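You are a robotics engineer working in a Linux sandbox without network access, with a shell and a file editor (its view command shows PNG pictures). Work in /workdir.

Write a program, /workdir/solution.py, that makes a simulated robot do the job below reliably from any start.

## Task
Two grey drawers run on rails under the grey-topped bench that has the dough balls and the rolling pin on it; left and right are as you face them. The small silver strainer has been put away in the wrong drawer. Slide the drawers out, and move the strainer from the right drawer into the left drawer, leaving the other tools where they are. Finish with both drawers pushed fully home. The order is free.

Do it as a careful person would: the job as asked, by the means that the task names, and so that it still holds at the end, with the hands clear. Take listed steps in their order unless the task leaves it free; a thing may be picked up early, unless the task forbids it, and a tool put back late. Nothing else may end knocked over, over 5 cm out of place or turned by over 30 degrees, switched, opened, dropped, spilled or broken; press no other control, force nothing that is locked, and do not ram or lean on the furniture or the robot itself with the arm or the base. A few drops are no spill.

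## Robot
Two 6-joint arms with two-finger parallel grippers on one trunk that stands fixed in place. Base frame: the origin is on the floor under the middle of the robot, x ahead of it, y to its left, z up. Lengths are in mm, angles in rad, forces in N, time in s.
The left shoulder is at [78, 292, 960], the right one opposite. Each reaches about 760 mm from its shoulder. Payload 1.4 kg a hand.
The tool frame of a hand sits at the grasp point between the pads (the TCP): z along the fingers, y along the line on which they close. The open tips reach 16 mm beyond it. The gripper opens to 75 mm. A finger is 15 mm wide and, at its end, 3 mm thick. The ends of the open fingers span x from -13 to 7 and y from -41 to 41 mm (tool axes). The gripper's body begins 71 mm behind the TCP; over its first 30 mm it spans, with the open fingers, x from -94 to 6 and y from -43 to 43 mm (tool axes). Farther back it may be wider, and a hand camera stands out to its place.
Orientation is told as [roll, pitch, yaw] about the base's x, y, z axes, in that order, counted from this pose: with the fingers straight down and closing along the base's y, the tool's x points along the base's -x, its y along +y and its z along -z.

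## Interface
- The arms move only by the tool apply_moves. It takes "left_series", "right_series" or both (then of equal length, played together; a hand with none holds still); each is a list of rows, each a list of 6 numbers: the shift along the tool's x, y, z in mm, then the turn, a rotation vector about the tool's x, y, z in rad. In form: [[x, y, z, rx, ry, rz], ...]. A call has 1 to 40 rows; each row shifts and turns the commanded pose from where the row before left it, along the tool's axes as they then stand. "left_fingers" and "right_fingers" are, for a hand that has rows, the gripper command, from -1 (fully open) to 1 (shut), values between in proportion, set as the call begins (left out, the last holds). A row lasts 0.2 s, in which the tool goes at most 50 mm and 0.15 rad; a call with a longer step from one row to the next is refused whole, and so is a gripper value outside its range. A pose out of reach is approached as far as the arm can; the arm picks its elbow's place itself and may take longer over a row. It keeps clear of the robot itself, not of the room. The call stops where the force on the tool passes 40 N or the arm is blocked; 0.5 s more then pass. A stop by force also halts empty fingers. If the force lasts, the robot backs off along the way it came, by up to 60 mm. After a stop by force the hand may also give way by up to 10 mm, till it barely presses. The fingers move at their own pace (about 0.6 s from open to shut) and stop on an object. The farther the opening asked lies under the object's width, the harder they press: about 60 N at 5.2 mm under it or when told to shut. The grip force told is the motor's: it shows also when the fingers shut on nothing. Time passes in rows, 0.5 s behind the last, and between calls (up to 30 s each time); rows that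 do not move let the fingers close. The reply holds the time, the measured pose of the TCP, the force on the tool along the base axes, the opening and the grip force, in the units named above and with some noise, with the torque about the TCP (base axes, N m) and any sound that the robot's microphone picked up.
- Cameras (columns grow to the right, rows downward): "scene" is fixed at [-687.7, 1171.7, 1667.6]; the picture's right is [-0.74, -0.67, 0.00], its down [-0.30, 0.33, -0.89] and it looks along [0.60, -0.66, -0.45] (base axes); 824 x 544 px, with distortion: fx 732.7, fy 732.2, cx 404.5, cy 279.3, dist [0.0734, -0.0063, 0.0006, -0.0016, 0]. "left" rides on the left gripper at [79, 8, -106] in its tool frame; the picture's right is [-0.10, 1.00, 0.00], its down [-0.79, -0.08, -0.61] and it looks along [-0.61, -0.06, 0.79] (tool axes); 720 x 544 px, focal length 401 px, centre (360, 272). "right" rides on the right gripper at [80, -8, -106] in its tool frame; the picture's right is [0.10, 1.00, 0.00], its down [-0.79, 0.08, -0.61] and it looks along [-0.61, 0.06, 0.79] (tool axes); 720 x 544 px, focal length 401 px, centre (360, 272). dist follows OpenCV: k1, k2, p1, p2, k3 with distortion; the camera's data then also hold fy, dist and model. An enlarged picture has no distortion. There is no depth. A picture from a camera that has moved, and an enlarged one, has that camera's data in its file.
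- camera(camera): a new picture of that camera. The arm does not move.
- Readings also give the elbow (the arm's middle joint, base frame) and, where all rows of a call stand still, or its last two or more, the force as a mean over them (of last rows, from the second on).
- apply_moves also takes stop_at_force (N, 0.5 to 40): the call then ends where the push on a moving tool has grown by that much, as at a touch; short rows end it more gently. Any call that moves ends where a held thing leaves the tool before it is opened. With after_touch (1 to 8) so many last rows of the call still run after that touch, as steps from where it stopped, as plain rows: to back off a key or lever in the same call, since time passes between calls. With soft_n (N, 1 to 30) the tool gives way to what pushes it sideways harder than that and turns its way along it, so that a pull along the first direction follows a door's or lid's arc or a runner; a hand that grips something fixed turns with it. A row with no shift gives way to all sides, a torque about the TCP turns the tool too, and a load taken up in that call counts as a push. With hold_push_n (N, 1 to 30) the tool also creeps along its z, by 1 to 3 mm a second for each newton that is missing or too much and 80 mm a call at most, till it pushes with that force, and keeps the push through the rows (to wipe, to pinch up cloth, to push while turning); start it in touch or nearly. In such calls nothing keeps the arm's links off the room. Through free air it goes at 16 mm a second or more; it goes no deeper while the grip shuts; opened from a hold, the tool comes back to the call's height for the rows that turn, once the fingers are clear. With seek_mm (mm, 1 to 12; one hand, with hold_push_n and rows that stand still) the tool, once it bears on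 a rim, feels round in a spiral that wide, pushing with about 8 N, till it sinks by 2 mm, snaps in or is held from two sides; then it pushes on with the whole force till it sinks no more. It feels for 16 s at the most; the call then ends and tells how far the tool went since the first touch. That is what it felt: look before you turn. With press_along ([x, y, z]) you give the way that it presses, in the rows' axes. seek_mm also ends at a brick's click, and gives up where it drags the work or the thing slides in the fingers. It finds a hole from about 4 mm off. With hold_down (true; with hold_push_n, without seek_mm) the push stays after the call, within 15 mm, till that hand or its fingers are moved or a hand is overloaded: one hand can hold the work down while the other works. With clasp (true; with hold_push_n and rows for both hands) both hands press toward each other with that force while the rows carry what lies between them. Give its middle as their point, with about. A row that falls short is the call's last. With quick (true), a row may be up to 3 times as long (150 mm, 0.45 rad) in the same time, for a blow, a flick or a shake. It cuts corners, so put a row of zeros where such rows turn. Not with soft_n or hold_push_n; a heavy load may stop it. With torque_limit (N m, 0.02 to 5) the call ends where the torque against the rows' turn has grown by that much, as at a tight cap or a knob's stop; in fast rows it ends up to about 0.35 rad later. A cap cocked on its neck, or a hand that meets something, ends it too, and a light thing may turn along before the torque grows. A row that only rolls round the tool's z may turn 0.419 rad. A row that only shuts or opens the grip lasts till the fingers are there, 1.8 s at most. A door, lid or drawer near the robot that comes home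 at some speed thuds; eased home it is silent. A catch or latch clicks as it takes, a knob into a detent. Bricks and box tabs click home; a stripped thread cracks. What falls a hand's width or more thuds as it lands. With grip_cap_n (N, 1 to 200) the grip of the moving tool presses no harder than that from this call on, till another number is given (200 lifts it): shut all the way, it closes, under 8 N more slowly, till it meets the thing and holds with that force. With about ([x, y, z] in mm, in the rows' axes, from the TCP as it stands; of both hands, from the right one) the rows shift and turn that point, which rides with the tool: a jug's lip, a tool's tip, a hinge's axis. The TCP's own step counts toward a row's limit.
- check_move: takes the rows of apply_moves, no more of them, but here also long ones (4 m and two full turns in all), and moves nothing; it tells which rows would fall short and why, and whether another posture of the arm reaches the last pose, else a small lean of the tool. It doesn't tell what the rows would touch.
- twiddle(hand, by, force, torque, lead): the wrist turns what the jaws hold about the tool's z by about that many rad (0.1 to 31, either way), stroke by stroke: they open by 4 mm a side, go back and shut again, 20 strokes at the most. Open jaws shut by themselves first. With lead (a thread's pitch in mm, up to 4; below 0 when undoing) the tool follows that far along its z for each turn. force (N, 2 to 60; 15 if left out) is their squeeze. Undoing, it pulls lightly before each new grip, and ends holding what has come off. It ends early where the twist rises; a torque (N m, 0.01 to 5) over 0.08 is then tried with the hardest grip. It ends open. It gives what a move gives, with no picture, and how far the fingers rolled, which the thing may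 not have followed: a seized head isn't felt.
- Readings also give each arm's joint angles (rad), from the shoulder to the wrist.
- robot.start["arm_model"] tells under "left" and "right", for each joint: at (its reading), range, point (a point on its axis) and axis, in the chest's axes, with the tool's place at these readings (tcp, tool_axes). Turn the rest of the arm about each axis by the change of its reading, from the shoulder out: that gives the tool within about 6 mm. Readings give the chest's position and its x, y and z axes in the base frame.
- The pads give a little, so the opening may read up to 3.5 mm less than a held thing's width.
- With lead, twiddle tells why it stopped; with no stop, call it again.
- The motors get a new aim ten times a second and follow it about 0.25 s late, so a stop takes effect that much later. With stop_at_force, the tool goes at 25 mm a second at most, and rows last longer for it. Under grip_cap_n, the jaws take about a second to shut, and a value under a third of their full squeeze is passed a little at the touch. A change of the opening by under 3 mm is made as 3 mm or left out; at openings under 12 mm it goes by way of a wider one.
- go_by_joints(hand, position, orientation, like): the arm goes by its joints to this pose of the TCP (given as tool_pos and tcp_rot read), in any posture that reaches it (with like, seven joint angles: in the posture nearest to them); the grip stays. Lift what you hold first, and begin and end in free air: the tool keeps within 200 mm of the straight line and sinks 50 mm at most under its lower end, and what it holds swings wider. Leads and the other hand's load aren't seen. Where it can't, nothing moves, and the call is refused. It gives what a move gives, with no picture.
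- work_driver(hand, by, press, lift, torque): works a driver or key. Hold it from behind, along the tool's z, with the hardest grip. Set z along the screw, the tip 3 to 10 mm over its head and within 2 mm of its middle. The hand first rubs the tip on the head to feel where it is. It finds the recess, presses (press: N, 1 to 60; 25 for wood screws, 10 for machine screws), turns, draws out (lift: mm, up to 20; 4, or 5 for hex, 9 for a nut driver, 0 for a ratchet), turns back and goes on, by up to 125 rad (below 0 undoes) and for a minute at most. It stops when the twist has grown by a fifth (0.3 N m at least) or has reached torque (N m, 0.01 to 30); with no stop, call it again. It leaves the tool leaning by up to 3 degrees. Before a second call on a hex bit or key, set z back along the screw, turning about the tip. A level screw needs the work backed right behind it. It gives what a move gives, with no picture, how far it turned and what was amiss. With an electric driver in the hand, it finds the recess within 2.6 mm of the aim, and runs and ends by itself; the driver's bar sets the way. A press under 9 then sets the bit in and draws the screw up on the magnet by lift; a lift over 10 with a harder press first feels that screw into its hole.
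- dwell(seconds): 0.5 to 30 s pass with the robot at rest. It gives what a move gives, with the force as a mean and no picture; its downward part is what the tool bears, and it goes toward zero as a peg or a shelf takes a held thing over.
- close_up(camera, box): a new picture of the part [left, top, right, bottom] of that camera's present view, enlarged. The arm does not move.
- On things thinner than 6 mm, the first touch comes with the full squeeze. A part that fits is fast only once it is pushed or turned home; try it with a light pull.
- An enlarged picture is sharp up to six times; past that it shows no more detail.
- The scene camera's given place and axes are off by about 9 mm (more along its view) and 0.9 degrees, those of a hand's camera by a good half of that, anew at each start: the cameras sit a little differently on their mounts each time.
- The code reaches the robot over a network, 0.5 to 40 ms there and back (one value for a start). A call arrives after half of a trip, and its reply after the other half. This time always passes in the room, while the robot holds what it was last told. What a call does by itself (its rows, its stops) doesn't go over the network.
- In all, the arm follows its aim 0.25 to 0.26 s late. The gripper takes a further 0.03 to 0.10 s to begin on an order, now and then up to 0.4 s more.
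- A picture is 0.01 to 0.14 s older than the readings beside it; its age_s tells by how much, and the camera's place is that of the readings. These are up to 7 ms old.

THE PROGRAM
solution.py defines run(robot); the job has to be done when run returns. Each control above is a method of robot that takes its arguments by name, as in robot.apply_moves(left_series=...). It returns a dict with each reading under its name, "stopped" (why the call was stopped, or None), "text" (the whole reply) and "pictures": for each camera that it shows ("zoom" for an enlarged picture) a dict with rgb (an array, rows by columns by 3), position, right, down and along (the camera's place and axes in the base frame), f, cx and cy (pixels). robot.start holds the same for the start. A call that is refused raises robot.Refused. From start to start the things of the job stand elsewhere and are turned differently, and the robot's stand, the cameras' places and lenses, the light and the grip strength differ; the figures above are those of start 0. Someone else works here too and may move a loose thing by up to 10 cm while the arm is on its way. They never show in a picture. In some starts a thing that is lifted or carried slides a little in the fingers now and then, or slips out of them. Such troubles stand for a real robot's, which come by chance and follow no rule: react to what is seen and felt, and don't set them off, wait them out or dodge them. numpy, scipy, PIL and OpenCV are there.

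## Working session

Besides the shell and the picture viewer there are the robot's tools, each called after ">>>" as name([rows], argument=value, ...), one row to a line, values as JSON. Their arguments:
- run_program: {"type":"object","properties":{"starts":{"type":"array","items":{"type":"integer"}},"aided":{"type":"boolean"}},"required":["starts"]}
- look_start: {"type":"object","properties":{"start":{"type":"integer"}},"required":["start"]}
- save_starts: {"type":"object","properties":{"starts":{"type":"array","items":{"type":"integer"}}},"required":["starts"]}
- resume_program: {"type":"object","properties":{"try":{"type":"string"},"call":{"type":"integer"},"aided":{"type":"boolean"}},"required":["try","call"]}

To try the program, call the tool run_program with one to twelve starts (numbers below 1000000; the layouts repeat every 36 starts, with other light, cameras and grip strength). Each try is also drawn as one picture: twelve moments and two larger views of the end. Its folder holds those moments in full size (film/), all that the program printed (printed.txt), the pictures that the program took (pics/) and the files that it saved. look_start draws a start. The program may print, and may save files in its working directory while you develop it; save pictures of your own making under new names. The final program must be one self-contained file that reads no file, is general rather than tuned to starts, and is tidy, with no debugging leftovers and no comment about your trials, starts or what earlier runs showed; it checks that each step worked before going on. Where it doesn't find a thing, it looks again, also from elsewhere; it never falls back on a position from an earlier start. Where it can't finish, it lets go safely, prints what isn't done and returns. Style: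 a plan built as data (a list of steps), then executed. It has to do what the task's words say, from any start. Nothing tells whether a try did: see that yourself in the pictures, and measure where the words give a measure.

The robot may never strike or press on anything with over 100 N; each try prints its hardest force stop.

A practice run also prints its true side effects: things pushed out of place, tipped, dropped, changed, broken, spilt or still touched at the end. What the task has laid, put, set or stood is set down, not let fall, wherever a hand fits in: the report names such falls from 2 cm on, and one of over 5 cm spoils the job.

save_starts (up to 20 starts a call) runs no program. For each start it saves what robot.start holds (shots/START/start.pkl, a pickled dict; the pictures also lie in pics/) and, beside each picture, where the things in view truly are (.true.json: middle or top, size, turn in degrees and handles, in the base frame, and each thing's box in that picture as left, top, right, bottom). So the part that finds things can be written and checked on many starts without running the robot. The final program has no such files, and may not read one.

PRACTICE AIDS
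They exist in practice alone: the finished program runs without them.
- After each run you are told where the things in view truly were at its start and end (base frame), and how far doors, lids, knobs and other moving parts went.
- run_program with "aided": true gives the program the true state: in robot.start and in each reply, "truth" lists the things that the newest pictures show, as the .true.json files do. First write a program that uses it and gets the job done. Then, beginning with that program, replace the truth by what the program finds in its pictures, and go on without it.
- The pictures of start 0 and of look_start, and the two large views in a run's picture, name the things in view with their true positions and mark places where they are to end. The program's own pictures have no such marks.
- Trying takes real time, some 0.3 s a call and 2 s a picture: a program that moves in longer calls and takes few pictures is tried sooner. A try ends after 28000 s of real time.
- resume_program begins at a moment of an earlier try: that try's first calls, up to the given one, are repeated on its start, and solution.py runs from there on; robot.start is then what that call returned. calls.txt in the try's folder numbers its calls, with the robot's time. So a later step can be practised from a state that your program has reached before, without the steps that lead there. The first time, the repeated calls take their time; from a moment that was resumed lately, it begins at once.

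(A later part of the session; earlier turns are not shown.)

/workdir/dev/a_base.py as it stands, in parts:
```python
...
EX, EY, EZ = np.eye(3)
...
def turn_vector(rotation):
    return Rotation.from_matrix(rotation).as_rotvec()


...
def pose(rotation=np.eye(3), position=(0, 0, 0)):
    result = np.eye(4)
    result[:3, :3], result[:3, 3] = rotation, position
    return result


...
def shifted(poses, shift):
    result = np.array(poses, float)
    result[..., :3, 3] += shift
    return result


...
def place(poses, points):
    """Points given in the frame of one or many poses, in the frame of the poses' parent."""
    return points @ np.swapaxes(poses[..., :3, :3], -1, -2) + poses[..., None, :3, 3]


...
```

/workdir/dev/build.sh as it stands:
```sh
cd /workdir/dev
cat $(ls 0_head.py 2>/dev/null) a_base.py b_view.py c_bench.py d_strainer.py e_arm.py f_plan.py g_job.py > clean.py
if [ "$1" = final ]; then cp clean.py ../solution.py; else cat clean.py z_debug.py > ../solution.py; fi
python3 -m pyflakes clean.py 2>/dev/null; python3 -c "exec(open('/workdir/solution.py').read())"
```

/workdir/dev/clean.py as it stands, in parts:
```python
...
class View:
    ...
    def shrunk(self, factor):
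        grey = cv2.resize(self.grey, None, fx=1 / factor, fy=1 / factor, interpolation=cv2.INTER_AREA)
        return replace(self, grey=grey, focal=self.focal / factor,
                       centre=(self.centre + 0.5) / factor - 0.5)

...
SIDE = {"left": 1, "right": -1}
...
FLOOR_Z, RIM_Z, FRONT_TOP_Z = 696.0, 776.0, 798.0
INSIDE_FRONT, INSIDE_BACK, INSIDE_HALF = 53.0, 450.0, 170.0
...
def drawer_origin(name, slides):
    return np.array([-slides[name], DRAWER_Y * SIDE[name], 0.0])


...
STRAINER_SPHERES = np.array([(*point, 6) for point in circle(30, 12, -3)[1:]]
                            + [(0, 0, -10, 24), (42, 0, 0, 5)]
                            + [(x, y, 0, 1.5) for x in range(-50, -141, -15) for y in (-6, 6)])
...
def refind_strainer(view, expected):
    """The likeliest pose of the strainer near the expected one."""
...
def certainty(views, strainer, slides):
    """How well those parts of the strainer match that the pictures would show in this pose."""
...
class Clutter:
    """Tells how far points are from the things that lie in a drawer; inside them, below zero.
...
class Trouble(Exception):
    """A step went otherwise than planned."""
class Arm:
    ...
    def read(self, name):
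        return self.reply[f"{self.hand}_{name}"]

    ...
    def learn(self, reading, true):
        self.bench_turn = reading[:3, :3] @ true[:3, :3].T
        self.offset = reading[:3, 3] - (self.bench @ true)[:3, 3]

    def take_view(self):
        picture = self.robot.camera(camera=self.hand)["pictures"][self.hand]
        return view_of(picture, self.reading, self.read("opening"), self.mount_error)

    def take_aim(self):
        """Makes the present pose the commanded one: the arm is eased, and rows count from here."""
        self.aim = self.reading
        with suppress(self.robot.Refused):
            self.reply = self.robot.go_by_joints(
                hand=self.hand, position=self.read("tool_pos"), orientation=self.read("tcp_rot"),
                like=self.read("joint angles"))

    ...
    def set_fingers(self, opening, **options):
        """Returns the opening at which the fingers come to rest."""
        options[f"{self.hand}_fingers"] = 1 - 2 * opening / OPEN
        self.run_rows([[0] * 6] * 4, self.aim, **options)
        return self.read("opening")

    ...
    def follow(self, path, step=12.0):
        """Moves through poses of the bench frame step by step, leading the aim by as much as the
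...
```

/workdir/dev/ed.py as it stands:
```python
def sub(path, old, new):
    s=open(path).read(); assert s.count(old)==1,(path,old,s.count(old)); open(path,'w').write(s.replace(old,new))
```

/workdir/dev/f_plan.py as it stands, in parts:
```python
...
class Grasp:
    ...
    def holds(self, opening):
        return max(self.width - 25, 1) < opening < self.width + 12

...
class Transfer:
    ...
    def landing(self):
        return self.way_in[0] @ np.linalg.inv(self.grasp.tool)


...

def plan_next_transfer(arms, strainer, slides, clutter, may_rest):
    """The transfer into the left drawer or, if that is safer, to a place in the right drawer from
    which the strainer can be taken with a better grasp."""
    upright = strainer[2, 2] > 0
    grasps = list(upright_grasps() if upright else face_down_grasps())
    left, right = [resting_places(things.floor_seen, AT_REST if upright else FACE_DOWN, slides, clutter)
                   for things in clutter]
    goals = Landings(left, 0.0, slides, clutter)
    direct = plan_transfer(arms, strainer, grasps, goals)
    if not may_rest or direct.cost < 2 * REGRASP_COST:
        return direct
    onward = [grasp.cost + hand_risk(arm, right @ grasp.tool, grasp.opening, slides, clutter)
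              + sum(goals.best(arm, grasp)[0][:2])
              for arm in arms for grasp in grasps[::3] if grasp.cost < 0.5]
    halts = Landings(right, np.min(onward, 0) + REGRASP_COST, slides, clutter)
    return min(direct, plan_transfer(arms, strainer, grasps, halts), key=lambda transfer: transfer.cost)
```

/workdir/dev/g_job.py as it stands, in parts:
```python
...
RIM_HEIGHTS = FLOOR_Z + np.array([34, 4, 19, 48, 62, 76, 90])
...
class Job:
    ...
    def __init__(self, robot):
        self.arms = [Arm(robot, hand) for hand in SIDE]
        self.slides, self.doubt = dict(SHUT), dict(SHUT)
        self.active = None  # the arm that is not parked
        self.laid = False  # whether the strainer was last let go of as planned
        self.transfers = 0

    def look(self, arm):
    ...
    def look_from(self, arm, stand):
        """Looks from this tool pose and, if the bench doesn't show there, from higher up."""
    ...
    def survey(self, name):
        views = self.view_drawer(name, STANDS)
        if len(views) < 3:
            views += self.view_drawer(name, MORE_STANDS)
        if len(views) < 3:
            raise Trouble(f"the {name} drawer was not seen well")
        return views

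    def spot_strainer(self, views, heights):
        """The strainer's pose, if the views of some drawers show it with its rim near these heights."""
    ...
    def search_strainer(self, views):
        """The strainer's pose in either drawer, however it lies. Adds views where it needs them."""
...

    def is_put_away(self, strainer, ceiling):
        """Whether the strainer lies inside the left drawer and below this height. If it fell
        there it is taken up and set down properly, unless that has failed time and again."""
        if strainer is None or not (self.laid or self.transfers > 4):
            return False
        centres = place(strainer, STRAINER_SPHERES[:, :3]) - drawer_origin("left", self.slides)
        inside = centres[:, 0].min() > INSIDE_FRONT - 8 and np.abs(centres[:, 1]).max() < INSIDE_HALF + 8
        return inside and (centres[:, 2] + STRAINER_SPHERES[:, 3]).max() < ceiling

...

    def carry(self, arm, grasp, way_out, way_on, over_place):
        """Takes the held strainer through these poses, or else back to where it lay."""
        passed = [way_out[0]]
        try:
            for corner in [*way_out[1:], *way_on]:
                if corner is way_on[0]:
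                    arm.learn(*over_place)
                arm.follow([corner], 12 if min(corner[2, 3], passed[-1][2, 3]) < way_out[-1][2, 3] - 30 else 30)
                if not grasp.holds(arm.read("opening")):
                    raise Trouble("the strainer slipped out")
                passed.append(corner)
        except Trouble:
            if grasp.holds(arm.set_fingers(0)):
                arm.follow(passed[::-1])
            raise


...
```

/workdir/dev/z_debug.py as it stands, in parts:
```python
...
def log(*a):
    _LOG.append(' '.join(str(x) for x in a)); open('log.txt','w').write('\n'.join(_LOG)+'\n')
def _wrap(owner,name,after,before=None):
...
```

View /workdir/pics/a.png

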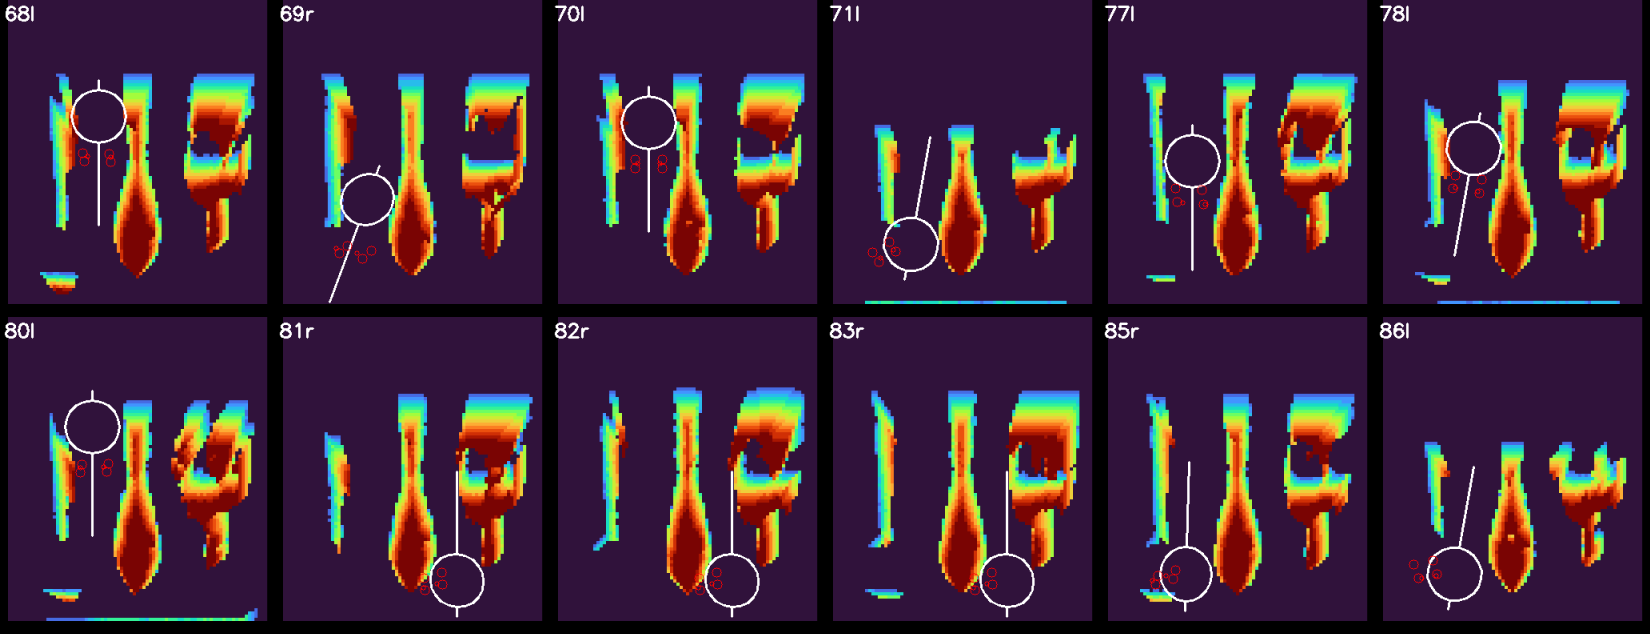

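```bash
cd /workdir/dev; python3 - <<'EOF'
from ed import sub
s=open('g_job.py').read()
i=s.index('    def is_put_away'); j=s.index('    def carry(')
s=s[:i]+'''    def is_put_away(self, strainer):
        """Whether the strainer lies low inside the left drawer. If it fell there or lies on top of
        something, it is taken up and set down again, unless that has been tried time and again."""
        enough = self.transfers > 4
        if strainer is None or not (self.laid or enough):
            return False
        centres = place(strainer, STRAINER_SPHERES[:, :3]) - drawer_origin("left", self.slides)
        top = (centres[:, 2] + STRAINER_SPHERES[:, 3]).max()
        return (centres[:, 0].min() > INSIDE_FRONT - 8 and np.abs(centres[:, 1]).max() < INSIDE_HALF + 8
                and top < (FRONT_TOP_Z - 4 if enough else RIM_Z - 6))

    def move_strainer(self):
        """Takes the strainer on, till it is seen to lie well in the left drawer."""
        for _ in range(6):
            views = {"left": self.survey("left")}
            if self.laid and self.is_put_away(self.spot_strainer(views, RIM_HEIGHTS[:2])):
                return
            views["right"] = self.survey("right")
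            strainer = self.search_strainer(views)
            if self.is_put_away(strainer):
                return
            clutter = [Clutter(views[name], name, self.slides, strainer) for name in SIDE]
            may_halt = self.halts < 2 and strainer[1, 3] < 0
            self.take_over(strainer, plan_next_transfer(self.arms, strainer, self.slides, clutter, may_halt))
        raise Trouble("the strainer doesn't lie well")

    def take_over(self, strainer, transfer):
        """Picks the strainer up and sets it down. What the readings mean over its new place is
        learnt first, since the strainer will block the camera's view there."""
        arm, grasp, way_out, way_in = transfer.arm, transfer.grasp, transfer.way_out, transfer.way_in
        self.look_from(arm, way_in[-1])
        over_place = arm.reading, arm.pose
        self.look_from(arm, way_out[-1])
        arm.set_fingers(grasp.opening)
        retreat = way_out[2:]
        try:
            arm.follow([way_out[2]])
            if not self.sight_strainer(arm, strainer, grasp, 22):
                raise Trouble("the strainer is no longer where it was seen")
            retreat, self.laid = way_out[1:], False
            self.transfers += 1
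            arm.follow([way_out[1]])
            self.sight_strainer(arm, strainer, grasp, 14)
            arm.follow([way_out[1], shifted(way_out[0], -grasp.sink * EZ)])
            if not grasp.holds(arm.set_fingers(0, grip_cap_n=40)):
                raise Trouble("the strainer was missed")
            arm.take_aim()
            low = shifted(way_in[0], (arm.pose[2, 3] - way_out[0][2, 3]) * EZ)
            retreat = []
            self.carry(arm, grasp, way_out, [*transfer.carry, *way_in[-2:0:-1], low], over_place)
            retreat, self.laid = way_in[1:], transfer.landing[1, 3] > 0
            self.halts += not self.laid
        except Trouble:
            arm.mishaps.append(way_out[0])
            raise
        finally:
            arm.take_aim()
            arm.set_fingers(grasp.release)
            arm.follow(retreat or [shifted(arm.pose, max(way_out[-1][2, 3] - arm.pose[2, 3], 1) * EZ)], 20)

    def sight_strainer(self, arm, strainer, grasp, leeway):
        """Tells whether the strainer shows from close by, within so many mm of where it should.
        If so, corrects by it where the hand is thought to be."""
        view = arm.take_view()
        view = replace(view, camera=arm.pose @ view.mount).shrunk(2)
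        seen = refind_strainer(view, strainer)
        shift = ((strainer - seen) @ grasp.tool)[:3, 3]
        twist = turn_vector(seen[:3, :3] @ strainer[:3, :3].T)[2]
        if certainty([view], seen, self.slides) < 0.4 or np.linalg.norm(shift) > leeway or abs(twist) > 0.17:
            return False
        arm.learn(view.tool, shifted(arm.pose, shift))
        return True

'''+s[j:]
s=s.replace('''        self.laid = False  # whether the strainer was last let go of as planned
        self.transfers = 0
''','''        self.laid = False  # whether the strainer was last set down in the left drawer as planned
        self.transfers = self.halts = 0  # how often it was reached for, and set down on the way
''')
open('g_job.py','w').write(s)
sub('f_plan.py','clutter, may_rest):','clutter, may_halt):')
sub('f_plan.py','if not may_rest or','if not may_halt or')
EOF
cat >> z_debug.py <<'EOF'
_wrap(Job,'sight_strainer',lambda r,t,j,arm,*a:log('  SIGHT',r,arm.pose[:3,3]-_LAST['view'].rec['guess'][:3,3]))
EOF
sh build.sh
```

```text
(no output)
```

>>> run_program(starts=[80,70,78,87,88,89,90,91,94,96,98,99], aided=true)

```text
start 80: the program ran to its end; ended at 619 s after 670 calls; force stops 0; side effects: none; picture: runs/018_start80/film.png
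truly, at the start (base frame, mm): right shaping bench drawer middle [790.0, -130.0, 723.0], slid to 0.0 (shut 0.0, open 320.0); left shaping bench drawer middle [790.0, 230.0, 723.0], slid to 0.0 (shut 0.0, open 320.0)
truly, at the end (base frame, mm): right shaping bench drawer middle [790.0, -130.0, 723.0], slid to 0.1 (shut 0.0, open 320.0); left shaping bench drawer middle [790.0, 230.0, 723.0], slid to 0.0 (shut 0.0, open 320.0); tea strainer middle [895.0, 291.0, 723.0], turned -24.0 degrees
truly, parts that move: right shaping bench drawer slides from 0 (shut) to 320 (open) mm: 0 at the start, 0 to 318.6 on the way, 0.1 at the end; left shaping bench drawer slides from 0 (shut) to 320 (open) mm: 0 at the start, 0 to 311.2 on the way, 0 at the end
Trying to move the strainer into the left drawer: the strainer is no longer where it was seen
The strainer lies in the left drawer, and both drawers are home.

start 70: the program ran to its end; ended at 760 s after 864 calls; force stops 0; side effects: none; picture: runs/018_start70/film.png
truly, at the start (base frame, mm): right shaping bench drawer middle [790.0, -180.0, 723.0], slid to 0.0 (shut 0.0, open 320.0); left shaping bench drawer middle [790.0, 180.0, 723.0], slid to 0.0 (shut 0.0, open 320.0)
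truly, at the end (base frame, mm): right shaping bench drawer middle [790.0, -180.0, 723.0], slid to 0.0 (shut 0.0, open 320.0); left shaping bench drawer middle [790.0, 180.0, 723.0], slid to 0.0 (shut 0.0, open 320.0); tea strainer middle [911.0, 137.0, 720.0], turned 2.0 degrees
truly, parts that move: right shaping bench drawer slides from 0 (shut) to 320 (open) mm: 0 at the start, 0 to 312.6 on the way, 0 at the end; left shaping bench drawer slides from 0 (shut) to 320 (open) mm: 0 at the start, 0 to 308 on the way, 0 at the end
Trying to move the strainer into the left drawer: the strainer is no longer where it was seen
The strainer lies in the left drawer, and both drawers are home.

start 78: the program ran to its end; ended at 519 s after 552 calls; force stops 2, the hardest at 40 N; side effects: none; picture: runs/018_start78/film.png
truly, at the start (base frame, mm): right shaping bench drawer middle [740.0, -180.0, 723.0], slid to 0.0 (shut 0.0, open 320.0); left shaping bench drawer middle [740.0, 180.0, 723.0], slid to 0.0 (shut 0.0, open 320.0); rolling pin middle [690.0, 330.0, 908.0], turned -90.0 degrees; flour bowl middle [750.0, -280.0, 915.0], turned -180.0 degrees; pastry brush middle [820.0, 400.0, 886.0], turned -100.0 degrees
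truly, at the end (base frame, mm): right shaping bench drawer middle [740.0, -180.0, 723.0], slid to 0.0 (shut 0.0, open 320.0); left shaping bench drawer middle [740.0, 180.0, 723.0], slid to 0.0 (shut 0.0, open 320.0); tea strainer middle [845.0, 224.0, 720.0], turned -4.0 degrees
truly, parts that move: right shaping bench drawer slides from 0 (shut) to 320 (open) mm: 0 at the start, 0 to 313.4 on the way, 0 at the end; left shaping bench drawer slides from 0 (shut) to 320 (open) mm: 0 at the start, 0 to 309.4 on the way, 0 at the end
Trying to push the right drawer home: the right arm was stopped: stopped in row 9 (right hand): the force on the tool passed its limit at 40 N (the readings are from after the stop); the commanded pose is now the measured one
Trying to push the right drawer home: the right arm was stopped: stopped in row 10 (right hand): the force on the tool passed its limit at 40 N (the readings are from after the stop); the commanded pose is now the measured one
The strainer lies in the left drawer, and both drawers are home.

start 87: the program ran to its end; ended at 414 s after 433 calls; force stops 1, the hardest at 40 N; side effects: none; picture: runs/018_start87/film.png
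truly, at the start (base frame, mm): right shaping bench drawer middle [790.0, -80.0, 723.0], slid to 0.0 (shut 0.0, open 320.0); left shaping bench drawer middle [790.0, 280.0, 723.0], slid to 0.0 (shut 0.0, open 320.0); rolling pin middle [740.0, 430.0, 908.0], turned -90.0 degrees; flour bowl middle [800.0, -180.0, 915.0], turned -180.0 degrees
truly, at the end (base frame, mm): right shaping bench drawer middle [480.0, -80.0, 723.0], slid to 310.2 (shut 0.0, open 320.0); left shaping bench drawer middle [790.0, 280.0, 723.0], slid to 0.0 (shut 0.0, open 320.0); tea strainer middle [953.0, 324.0, 720.0], turned 168.0 degrees
truly, parts that move: right shaping bench drawer slides from 0 (shut) to 320 (open) mm: 0 at the start, 0 to 310.2 on the way, 310.2 at the end; left shaping bench drawer slides from 0 (shut) to 320 (open) mm: 0 at the start, 0 to 320 on the way, 0 at the end
Trying to push the left drawer home: the left arm was stopped: stopped in row 10 (left hand): the force on the tool passed its limit at 40 N (the readings are from after the stop); the commanded pose is now the measured one
Trying to push the left drawer home: the left drawer's handle was not seen
Trying to push the left drawer home: the left drawer's handle was not seen
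Trying to push the left drawer home: the left drawer's handle was not seen
Not done: push the left drawer home; push the right drawer home; take the hands clear

start 88: the program ran to its end; ended at 475 s after 510 calls; force stops 4, the hardest at 40 N; side effects: none; picture: runs/018_start88/film.png
truly, at the start (base frame, mm): right shaping bench drawer middle [690.0, -130.0, 723.0], slid to 0.0 (shut 0.0, open 320.0); left shaping bench drawer middle [690.0, 230.0, 723.0], slid to 0.0 (shut 0.0, open 320.0); rolling pin middle [640.0, 380.0, 908.0], turned -90.0 degrees; flour bowl middle [700.0, -230.0, 915.0], turned -180.0 degrees; pastry brush middle [770.0, 450.0, 886.0], turned -100.0 degrees; dough in a tub middle [750.0, -500.0, 907.0], turned 180.0 degrees; dough ball middle [720.0, 50.0, 899.0]; dough tub middle [750.0, -500.0, 944.0], turned -90.0 degrees; potato masher middle [772.0, -186.0, 726.0], turned -178.0 degrees; dough tub lid middle [750.0, -500.0, 1003.0], turned -90.0 degrees; whisk middle [772.0, 230.0, 723.0], turned 179.0 degrees
truly, at the end (base frame, mm): right shaping bench drawer middle [412.0, -130.0, 723.0], slid to 277.9 (shut 0.0, open 320.0); left shaping bench drawer middle [690.0, 230.0, 723.0], slid to 0.0 (shut 0.0, open 320.0); rolling pin middle [640.0, 380.0, 908.0], turned -90.0 degrees
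truly, parts that move: right shaping bench drawer slides from 0 (shut) to 320 (open) mm: 0 at the start, 0 to 277.9 on the way, 277.9 at the end; left shaping bench drawer slides from 0 (shut) to 320 (open) mm: 0 at the start, 0 to 268.8 on the way, 0 at the end
Trying to push the left drawer home: the left arm was stopped: stopped in row 9 (left hand): the force on the tool passed its limit at 40 N (the readings are from after the stop); the commanded pose is now the measured one
Trying to push the left drawer home: the left arm was stopped: stopped in row 9 (left hand): the force on the tool passed its limit at 40 N (the readings are from after the stop); the commanded pose is now the measured one
Trying to push the left drawer home: the left arm was stopped: stopped in row 8 (left hand): the force on the tool passed its limit at 40 N (the readings are from after the stop); the commanded pose is now the measured one
Trying to push the left drawer home: the left arm was stopped: stopped in row 10 (left hand): the force on the tool passed its limit at 40 N (the readings are from after the stop); the commanded pose is now the measured one
Not done: push the left drawer home; push the right drawer home; take the hands clear

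start 89: the program ran to its end; ended at 508 s after 539 calls; force stops 2, the hardest at 41 N; side effects: none; picture: runs/018_start89/film.png
truly, at the start (base frame, mm): right shaping bench drawer middle [740.0, -180.0, 723.0], slid to 0.0 (shut 0.0, open 320.0); left shaping bench drawer middle [740.0, 180.0, 723.0], slid to 0.0 (shut 0.0, open 320.0); tea strainer middle [800.0, -180.0, 720.0], turned -178.0 degrees; rolling pin middle [690.0, 330.0, 908.0], turned -90.0 degrees; flour bowl middle [750.0, -280.0, 915.0], turned -180.0 degrees; pastry brush middle [820.0, 400.0, 886.0], turned -100.0 degrees; potato masher middle [800.0, -280.0, 726.0], turned -178.0 degrees
truly, at the end (base frame, mm): right shaping bench drawer middle [740.0, -180.0, 723.0], slid to 0.0 (shut 0.0, open 320.0); left shaping bench drawer middle [740.0, 180.0, 723.0], slid to 0.0 (shut 0.0, open 320.0); rolling pin middle [690.0, 330.0, 908.0], turned -90.0 degrees
truly, parts that move: right shaping bench drawer slides from 0 (shut) to 320 (open) mm: 0 at the start, 0 to 311.4 on the way, 0 at the end; left shaping bench drawer slides from 0 (shut) to 320 (open) mm: 0 at the start, 0 to 308.7 on the way, 0 at the end
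Trying to push the left drawer home: the left arm was stopped: stopped in row 11 (left hand): the force on the tool passed its limit at 41 N (the readings are from after the stop); the commanded pose is now the measured one
Trying to push the left drawer home: the left arm was stopped: stopped in row 11 (left hand): the force on the tool passed its limit at 40 N (the readings are from after the stop); the commanded pose is now the measured one
The strainer lies in the left drawer, and both drawers are home.

start 90: the program ran to its end; ended at 448 s after 467 calls; force stops 0; side effects: none; picture: runs/018_start90/film.png
truly, at the start (base frame, mm): right shaping bench drawer middle [840.0, -230.0, 723.0], slid to 0.0 (shut 0.0, open 320.0); left shaping bench drawer middle [840.0, 130.0, 723.0], slid to 0.0 (shut 0.0, open 320.0); tea strainer middle [887.0, -225.0, 720.0], turned 5.0 degrees; left shaping bench drawer inside top [922.0, 130.0, 696.0], turned -90.0 degrees; rolling pin middle [790.0, 280.0, 908.0], turned -90.0 degrees
truly, at the end (base frame, mm): right shaping bench drawer middle [840.0, -230.0, 723.0], slid to 0.1 (shut 0.0, open 320.0); left shaping bench drawer middle [840.0, 130.0, 723.0], slid to 0.1 (shut 0.0, open 320.0); tea strainer middle [799.0, 179.0, 724.0], turned 88.0 degrees
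truly, parts that move: right shaping bench drawer slides from 0 (shut) to 320 (open) mm: 0 at the start, 0 to 315.2 on the way, 0.1 at the end; left shaping bench drawer slides from 0 (shut) to 320 (open) mm: 0 at the start, 0 to 318.9 on the way, 0.1 at the end
The strainer lies in the left drawer, and both drawers are home.

start 91: the program ran to its end; ended at 464 s after 504 calls; force stops 0; side effects: none; picture: runs/018_start91/film.png
truly, at the start (base frame, mm): right shaping bench drawer middle [790.0, -180.0, 723.0], slid to 0.0 (shut 0.0, open 320.0); left shaping bench drawer middle [790.0, 180.0, 723.0], slid to 0.0 (shut 0.0, open 320.0); tea strainer middle [844.0, -180.0, 720.0], turned -178.0 degrees; rolling pin middle [740.0, 330.0, 908.0], turned -90.0 degrees; flour bowl middle [800.0, -280.0, 915.0], turned -180.0 degrees
truly, at the end (base frame, mm): right shaping bench drawer middle [671.0, -180.0, 723.0], slid to 118.9 (shut 0.0, open 320.0); left shaping bench drawer middle [790.0, 180.0, 723.0], slid to 0.0 (shut 0.0, open 320.0)
truly, parts that move: right shaping bench drawer slides from 0 (shut) to 320 (open) mm: 0 at the start, 0 to 320 on the way, 118.9 at the end; left shaping bench drawer slides from 0 (shut) to 320 (open) mm: 0 at the start, 0 to 316.8 on the way, 0 at the end
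Trying to push the right drawer home: the right drawer's handle was not seen
Trying to push the right drawer home: the right drawer's handle was not seen
Trying to push the right drawer home: the right drawer's handle was missed
Trying to push the right drawer home: the right drawer's handle was not seen
Not done: push the right drawer home; take the hands clear

start 94: the program ran to its end; ended at 483 s after 555 calls; force stops 0; side effects: none; picture: runs/018_start94/film.png
truly, at the start (base frame, mm): right shaping bench drawer middle [740.0, -130.0, 723.0], slid to 0.0 (shut 0.0, open 320.0); left shaping bench drawer middle [740.0, 230.0, 723.0], slid to 0.0 (shut 0.0, open 320.0); tea strainer middle [822.0, -101.0, 720.0], turned -178.0 degrees; rolling pin middle [690.0, 380.0, 908.0], turned -90.0 degrees; flour bowl middle [750.0, -230.0, 915.0], turned -180.0 degrees; dough ball middle [770.0, 50.0, 899.0]
truly, at the end (base frame, mm): right shaping bench drawer middle [740.0, -130.0, 723.0], slid to 0.0 (shut 0.0, open 320.0); left shaping bench drawer middle [740.0, 230.0, 723.0], slid to 0.0 (shut 0.0, open 320.0); tea strainer middle [739.0, 293.0, 721.0], turned 170.0 degrees; rolling pin middle [690.0, 380.0, 908.0], turned -90.0 degrees
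truly, parts that move: right shaping bench drawer slides from 0 (shut) to 320 (open) mm: 0 at the start, 0 to 320 on the way, 0 at the end; left shaping bench drawer slides from 0 (shut) to 320 (open) mm: 0 at the start, 0 to 288.3 on the way, 0 at the end
Trying to slide the left drawer out: the left drawer came out only 46 mm
The strainer lies in the left drawer, and both drawers are home.

start 96: the program ran to its end; ended at 603 s after 682 calls; force stops 0; side effects: none; picture: runs/018_start96/film.png
truly, at the start (base frame, mm): right shaping bench drawer middle [740.0, -180.0, 723.0], slid to 0.0 (shut 0.0, open 320.0); left shaping bench drawer middle [740.0, 180.0, 723.0], slid to 0.0 (shut 0.0, open 320.0); tea strainer middle [822.0, -161.0, 720.0], turned -178.0 degrees; rolling pin middle [690.0, 330.0, 908.0], turned -90.0 degrees; flour bowl middle [750.0, -280.0, 915.0], turned -180.0 degrees; pastry brush middle [820.0, 400.0, 886.0], turned -100.0 degrees
truly, at the end (base frame, mm): right shaping bench drawer middle [740.0, -180.0, 723.0], slid to 0.0 (shut 0.0, open 320.0); left shaping bench drawer middle [740.0, 180.0, 723.0], slid to 0.0 (shut 0.0, open 320.0); rolling pin middle [690.0, 330.0, 908.0], turned -90.0 degrees
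truly, parts that move: right shaping bench drawer slides from 0 (shut) to 320 (open) mm: 0 at the start, 0 to 314.8 on the way, 0 at the end; left shaping bench drawer slides from 0 (shut) to 320 (open) mm: 0 at the start, 0 to 317.1 on the way, 0 at the end
Trying to move the strainer into the left drawer: the left arm was stopped: stopped in row 3 (left hand): the held thing left the tool; the commanded pose is now the measured one
The strainer lies in the left drawer, and both drawers are home.

start 98: the program ran to its end; ended at 480 s after 563 calls; force stops 0; side effects: none; picture: runs/018_start98/film.png
truly, at the start (base frame, mm): right shaping bench drawer middle [690.0, -130.0, 723.0], slid to 0.0 (shut 0.0, open 320.0); left shaping bench drawer middle [690.0, 230.0, 723.0], slid to 0.0 (shut 0.0, open 320.0); tea strainer middle [747.0, -130.0, 720.0], turned -178.0 degrees; rolling pin middle [640.0, 380.0, 908.0], turned -90.0 degrees; flour bowl middle [700.0, -230.0, 915.0], turned -180.0 degrees; potato masher middle [747.0, -230.0, 726.0], turned -178.0 degrees; pastry brush middle [770.0, 450.0, 886.0], turned -100.0 degrees; dough ball middle [720.0, 50.0, 899.0]; dough in a tub middle [750.0, -500.0, 907.0], turned 180.0 degrees; dough tub middle [750.0, -500.0, 944.0], turned -90.0 degrees; wooden spatula middle [772.0, 330.0, 702.0], turned -178.0 degrees; dough tub lid middle [750.0, -500.0, 1003.0], turned -90.0 degrees
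truly, at the end (base frame, mm): right shaping bench drawer middle [690.0, -130.0, 723.0], slid to 0.0 (shut 0.0, open 320.0); left shaping bench drawer middle [690.0, 230.0, 723.0], slid to 0.0 (shut 0.0, open 320.0); rolling pin middle [640.0, 380.0, 908.0], turned -90.0 degrees
truly, parts that move: right shaping bench drawer slides from 0 (shut) to 320 (open) mm: 0 at the start, 0 to 267.5 on the way, 0 at the end; left shaping bench drawer slides from 0 (shut) to 320 (open) mm: 0 at the start, 0 to 264.8 on the way, 0 at the end
The strainer lies in the left drawer, and both drawers are home.

start 99: the program ran to its end; ended at 472 s after 548 calls; force stops 1, the hardest at 40 N; side effects: none; picture: runs/018_start99/film.png
truly, at the start (base frame, mm): right shaping bench drawer middle [690.0, -130.0, 723.0], slid to 0.0 (shut 0.0, open 320.0); left shaping bench drawer middle [690.0, 230.0, 723.0], slid to 0.0 (shut 0.0, open 320.0); tea strainer middle [749.0, -130.0, 720.0], turned -178.0 degrees; rolling pin middle [640.0, 380.0, 908.0], turned -90.0 degrees; flour bowl middle [700.0, -230.0, 915.0], turned -180.0 degrees; potato masher middle [749.0, -230.0, 726.0], turned -178.0 degrees; pastry brush middle [770.0, 450.0, 886.0], turned -100.0 degrees; dough in a tub middle [750.0, -500.0, 907.0], turned 180.0 degrees; dough tub middle [750.0, -500.0, 944.0], turned -90.0 degrees; dough ball middle [720.0, 50.0, 899.0]; wooden spatula middle [772.0, 330.0, 702.0], turned -178.0 degrees; dough tub lid middle [750.0, -500.0, 1003.0], turned -90.0 degrees; whisk middle [772.0, 230.0, 723.0], turned 179.0 degrees
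truly, at the end (base frame, mm): right shaping bench drawer middle [690.0, -130.0, 723.0], slid to 0.0 (shut 0.0, open 320.0); left shaping bench drawer middle [690.0, 230.0, 723.0], slid to 0.0 (shut 0.0, open 320.0); rolling pin middle [640.0, 380.0, 908.0], turned -90.0 degrees
truly, parts that move: right shaping bench drawer slides from 0 (shut) to 320 (open) mm: 0 at the start, 0 to 259 on the way, 0 at the end; left shaping bench drawer slides from 0 (shut) to 320 (open) mm: 0 at the start, 0 to 259.2 on the way, 0 at the end
Trying to slide the left drawer out: the left drawer's handle was missed
Trying to push the left drawer home: the left arm was stopped: stopped in row 9 (left hand): the force on the tool passed its limit at 40 N (the readings are from after the stop); the commanded pose is now the measured one
The strainer lies in the left drawer, and both drawers are home.
```

```bash
cd /workdir/runs; for r in 018_start87 018_start88 018_start91; do echo == $r; awk '/STROKE left 0.0/{p=1} p' $r/log.txt | grep "LOOK\|STROKE\|DRAG\|TROUBLE in run\|SHORT" | cut -c1-175; done; awk '/STROKE left 0.0/{n++} n==2' 018_start87/log.txt | sed -n 13,26p | cut -c1-150
```

```text
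== 018_start87
STROKE left 0.0 ('left', array([-90.,  25.,  10.]), 126.3062624494562) 0.9s
LOOK 32 left good [54, 2, 27] 0.76 corr [-1.  -2.1  2.9] [-0.9 -2.1 -1. ] off [ 1.4 -3.8 -6. ] slides [318.  312.7] [320.0, 310.2] [633.0, 324.0, 720.0] 168.0 3 [694.0, 745.0]
DRAG (array([1., 0., 0.]), np.float64(191.68103664790135)) {'to_stop': False} stopped False [-128.2  176.6  749.8]
LOOK 33 left good [50, 0, 0] 0.91 corr [ 1.1 -3.8 -0.4] [-0.6  0.9  0.1] off [ 0.2 -0.  -5.7] slides [127.8 312.7] [132.0, 310.2] [821.0, 324.0, 720.0] 168.0 3 [694.0, 745.0]
STROKE left 0.0 ('left', array([-90.,  60.,   0.]), 0.0) 0.3s
LOOK 34 left good [37, 0, 68] 0.56 corr [-1.9  4.6  9.4] [ 0.2 -1.1  0.4] off [  2.1  -4.6 -15.1] slides [126.8 312.7] [132.0, 310.2] [821.0, 324.0, 720.0] 168.0 3 [694.0, 745
TROUBLE in run_rows the left arm was stopped: stopped in row 10 (left hand): the force on the tool passed its limit at 40 N (the readings are from after the stop); the command
STROKE left 0.0 ('left', array([90., 65.,  0.]), 0.0) 0.0s
LOOK 35 left BAD [14, 0, 22] 0.36 corr [0. 0. 0.] [-0.  0.  0.] off [  2.1  -4.6 -15.1] slides [  0.  312.7] [0.0, 310.2] [953.0, 324.0, 720.0] 168.0 3 [694.0, 745.0]
LOOK 36 left BAD [54, 0, 1] 0.43 corr [0. 0. 0.] [-0.  0.  0.] off [  2.1  -4.6 -15.1] slides [  0.  312.7] [0.0, 310.2] [953.0, 324.0, 720.0] 168.0 3 [694.0, 745.0]
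STROKE left 0.0 ('left', array([-90.,  65., -30.]), 0.0) 0.0s
LOOK 37 left BAD [69, 0, 7] 0.46 corr [0. 0. 0.] [-0.  0. -0.] off [  2.1  -4.6 -15.1] slides [  0.  312.7] [0.0, 310.2] [953.0, 324.0, 720.0] 168.0 3 [694.0, 745.0]
LOOK 38 left BAD [37, 0, 0] 0.19 corr [0. 0. 0.] [-0.  0.  0.] off [  2.1  -4.6 -15.1] slides [  0.  312.7] [0.0, 310.2] [953.0, 324.0, 720.0] 168.0 3 [694.0, 745.0]
STROKE left 0.0 ('left', array([90., 60., 20.]), 0.0) 0.0s
LOOK 39 left BAD [63, 0, 1] 0.49 corr [0. 0. 0.] [ 0.  0. -0.] off [  2.1  -4.6 -15.1] slides [  0.  312.7] [0.0, 310.2] [953.0, 324.0, 720.0] 168.0 3 [694.0, 745.0]
LOOK 40 left BAD [30, 0, 31] 0.42 corr [0. 0. 0.] [ 0. -0. -0.] off [  2.1  -4.6 -15.1] slides [  0.  312.7] [0.0, 310.2] [953.0, 324.0, 720.0] 168.0 3 [694.0, 745.0]
== 018_start88
STROKE left 0.0 ('left', array([-90.,  10.,   0.]), 173.5815901654704) 0.8s
LOOK 34 left good [54, 5, 2] 0.73 corr [0.4 1.3 2.7] [ 0.5 -0.9 -0.2] off [-0.1  2.5 -5. ] slides [269.1 275.8] [268.8, 277.9] [377.0, 294.0, 725.0] 66.0 6 [694.0, 756.0]
DRAG (array([1., 0., 0.]), np.float64(95.54598001226753)) {'to_stop': False} stopped False [-172.8  179.9  747.5]
TROUBLE in run_rows the left arm was stopped: stopped in row 9 (left hand): the force on the tool passed its limit at 40 N (the readings are from after the stop); the commande
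STROKE left 0.0 ('left', array([-90.,  40.,  10.]), 57.587576168015076) 0.5s
LOOK 35 left good [50, 0, 42] 0.62 corr [-0.7 -0.7 -1.2] [-0.2 -1.2 -0.1] off [ 0.6  3.3 -3.9] slides [171.9 275.8] [169.4, 277.9] [476.0, 294.0, 725.0] 66.0 6 [694.0, 756.0]
DRAG (array([1., 0., 0.]), np.float64(114.27132312162259)) {'to_stop': False} stopped False [-55.8 178.7 751.4]
LOOK 36 left good [49, 0, 31] 0.73 corr [-2.6  1.1  1.9] [-0.1  0.7  0.1] off [ 3.2  2.2 -5.7] slides [ 56.9 275.8] [57.0, 277.9] [589.0, 294.0, 725.0] 66.0 6 [694.0, 756.0]
STROKE left 0.0 ('left', array([-90.,  55., -10.]), 0.0) 0.2s
LOOK 37 left good [57, 0, 66] 0.75 corr [-6.   1.2  4.4] [ 0.6 -0.5  0. ] off [  9.2   0.9 -10.1] slides [ 58.3 275.8] [57.0, 277.9] [589.0, 294.0, 725.0] 66.0 6 [694.0, 756.0
TROUBLE in run_rows the left arm was stopped: stopped in row 9 (left hand): the force on the tool passed its limit at 40 N (the readings are from after the stop); the commande
STROKE left 0.0 ('left', array([90., 60., 10.]), 0.0) 0.1s
LOOK 38 left BAD [27, 0, 10] 0.28 corr [0. 0. 0.] [ 0. -0.  0.] off [  9.2   0.9 -10.1] slides [  1.8 275.8] [0.0, 277.9] [646.0, 294.0, 725.0] 66.0 6 [694.0, 756.0]
LOOK 39 left good [60, 0, 55] 0.76 corr [ 8.  -1.5  2. ] [ 0.9 -0.1 -0.1] off [  1.2   2.5 -12.1] slides [ -2.2 275.8] [0.0, 277.9] [646.0, 294.0, 725.0] 66.0 6 [694.0, 756.0]
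TROUBLE in run_rows the left arm was stopped: stopped in row 8 (left hand): the force on the tool passed its limit at 40 N (the readings are from after the stop); the commande
STROKE left 0.0 ('left', array([-90.,  65., -40.]), 0.0) 0.1s
LOOK 40 left good [87, 0, 55] 0.69 corr [-7.5  2.5 -3.9] [ 2.1 -0.1 -0.4] off [ 8.7 -0.  -8.2] slides [  5.2 275.8] [0.0, 277.9] [646.0, 294.0, 725.0] 66.0 6 [694.0, 756.0]
TROUBLE in run_rows the left arm was stopped: stopped in row 10 (left hand): the force on the tool passed its limit at 40 N (the readings are from after the stop); the command
== 018_start91
STROKE left 0.0 ('left', array([-90.,  20.,   0.]), 158.36120190874246) 0.8s
LOOK 37 left good [47, 0, 36] 0.68 corr [3.3 2.9 8.4] [ 0.8 -2.2 -0.7] off [ 0.2  1.1 -7.6] slides [314.  315.4] [316.8, 320.0] [460.0, 144.0, 720.0] -172.0 2 [695.0, 745.0]
DRAG (array([1., 0., 0.]), np.float64(155.68342503381692)) {'to_stop': False} stopped False [-159.8  180.9  751.2]
LOOK 38 left good [47, 0, 0] 0.75 corr [ 0.3  1.5 -1.7] [0.  1.4 0.3] off [-0.2 -0.4 -6. ] slides [159.7 315.4] [165.8, 320.0] [611.0, 144.0, 720.0] -172.0 2 [695.0, 745.0]
STROKE left 0.0 ('left', array([-90.,  60.,   0.]), 0.0) 0.4s
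LOOK 39 left good [40, 0, 85] 0.62 corr [-6.9 -1.8  4.7] [ 0.7 -1.  -1.5] off [  6.7   1.4 -10.6] slides [163.4 315.4] [165.8, 320.0]
DRAG (array([1., 0., 0.]), np.float64(163.37216411336345)) {'to_stop': True} stopped True [  4.1 182.1 752.2]
LOOK 40 left good [50, 0, 21] 0.58 corr [-3.1  1.5 -2.6] [-1.5  0.7  0.1] off [ 9.8 -0.1 -8. ] slides [ -4.6 315.4] [0.0, 320.0]
STROKE right 0.0 ('right', array([90., 30.,  0.]), 108.43128357265692) 1.0s
LOOK 41 right good [13, 61, 32] 0.64 corr [ 3.2 -4.1  5.5] [-0.3  0.5  0.7] off [ 3.1 -1.6 -9.7] slides [ -4.6 311.2] [0.0, 320.0]
DRAG (array([1., 0., 0.]), np.float64(202.78956510172776)) {'to_stop': False} stopped False [-109.5 -174.7  750.6]
LOOK 42 right good [0, 57, 3] 0.67 corr [ 2.  -3.7  0.2] [ 1.6  1.4 -0.5] off [ 1.1  2.1 -9.8] slides [ -4.6 109. ] [0.0, 118.9] [777.0, 144.0, 720.0] -172.0 2 [695.0, 745.0]
STROKE right 0.0 ('right', array([90., 65.,  0.]), 0.0) 0.3s
LOOK 43 right BAD [0, 22, 46] 0.35 corr [0. 0. 0.] [ 0. -0. -0.] off [ 1.1  2.1 -9.8] slides [ -4.6 109. ] [0.0, 118.9]
LOOK 44 right BAD [8, 28, 15] 0.29 corr [0. 0. 0.] [ 0. -0.  0.] off [ 1.1  2.1 -9.8] slides [ -4.6 109. ] [0.0, 118.9]
STROKE right 0.0 ('right', array([-90.,  65., -10.]), 0.0) 0.3s
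LOOK 45 right BAD [0, 24, 24] 0.33 corr [0. 0. 0.] [ 0.  0. -0.] off [ 1.1  2.1 -9.8] slides [ -4.6 109. ] [0.0, 118.9]
LOOK 46 right BAD [0, 33, 33] 0.38 corr [0. 0. 0.] [-0.  0. -0.] off [ 1.1  2.1 -9.8] slides [ -4.6 109. ] [0.0, 118.9]
STROKE right 0.0 ('right', array([90., 60., 30.]), 0.0) 0.3s
LOOK 47 right good [23, 65, 61] 0.54 corr [ -0.5   2.7 -21.3] [-0.4  0.6 -1.9] off [ 1.5 -0.6 11.5] slides [ -4.6 103.1] [0.0, 118.9]
STROKE right 0.0 ('right', array([-90.,  60.,  10.]), 0.0) 0.3s
LOOK 48 right BAD [0, 22, 40] 0.42 corr [0. 0. 0.] [ 0. -0.  0.] off [ 1.5 -0.6 11.5] slides [ -4.6 103.1] [0.0, 118.9]
LOOK 49 right BAD [0, 18, 35] 0.35 corr [0. 0. 0.] [-0. -0. -0.] off [ 1.5 -0.6 11.5] slides [ -4.6 103.1] [0.0, 118.9]
  follow miss [0.2 0.7 1.3]
  l 337.0 4 [-126.1  180.4  749.8] lag [ 1.2 -1.   4.2] [-0.3 -0.6 -0.1] F [-2.4 -0.2  3.4] op 11.9 55.8
  l 339.8 11 [-28.4 179.7 750. ] lag [-7.9 -1.7  4.4] [0.5 0.2 0.9] F [-15.7  -0.7   9. ] op 11.9 55.7
  l 342.4 10 [-24.  179.8 749.9] lag [-8.5 -1.7  4.3] [0.5 0.2 0.9] F [-16.6  -0.9   9.1] op 11.9 55.6
  l 344.9 10 [-19.1 179.7 750.2] lag [-8.6 -1.7  4.6] [0.6 0.4 1.1] F [-16.   -0.2  10.3] op 11.9 56.4
  l 347.5 10 [-14.  179.5 750.3] lag [-8.5 -1.9  4.7] [0.6 0.4 1.1] F [-16.   -1.8   9. ] op 11.9 55.6
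  l 350.1 10 [ -9.3 179.4 750.2] lag [-8.8 -2.   4.6] [0.6 0.6 1.1] F [-18.7  -0.8   8.9] op 11.9 56.3
  l 352.7 10 [ -4.  179.4 750.1] lag [-8.5 -2.1  4.5] [0.6 0.6 1.1] F [-14.8  -0.7   8.8] op 11.9 55.9
  l 355.3 10 [  1.5 179.3 750.5] lag [-8.  -2.1  4.9] [0.7 0.6 1.1] F [-15.5  -0.4   8.2] op 11.9 56.2
  l 357.8 10 [  5.  179.3 750.4] lag [-9.5 -2.1  4.8] [0.7 0.7 1.1] F [-15.7  -0.5   7.9] op 11.9 56.0
  l 360.4 10 [  7.4 179.4 750.3] lag [-12.1  -2.    4.7] [0.7 0.9 1.1] F [-23.6  -0.6  13.2] op 11.9 56.0 EXTRA ['heard: thud']
  l 364.0 0 [  6.1 179.2 752. ] lag [-0.2 -0.4  0.1] [0.1 0.  0. ] F [-0.2 -0.3 -0.2] op 11.7 56.3
TROUBLE in run_rows the left arm was stopped: stopped in row 10 (left hand): the force on the tool passed its limit at 40 N (the readings are from aft
TROUBLE in command the left arm was stopped: stopped in row 10 (left hand): the force on the tool passed its limit at 40 N (the readings are from afte
```

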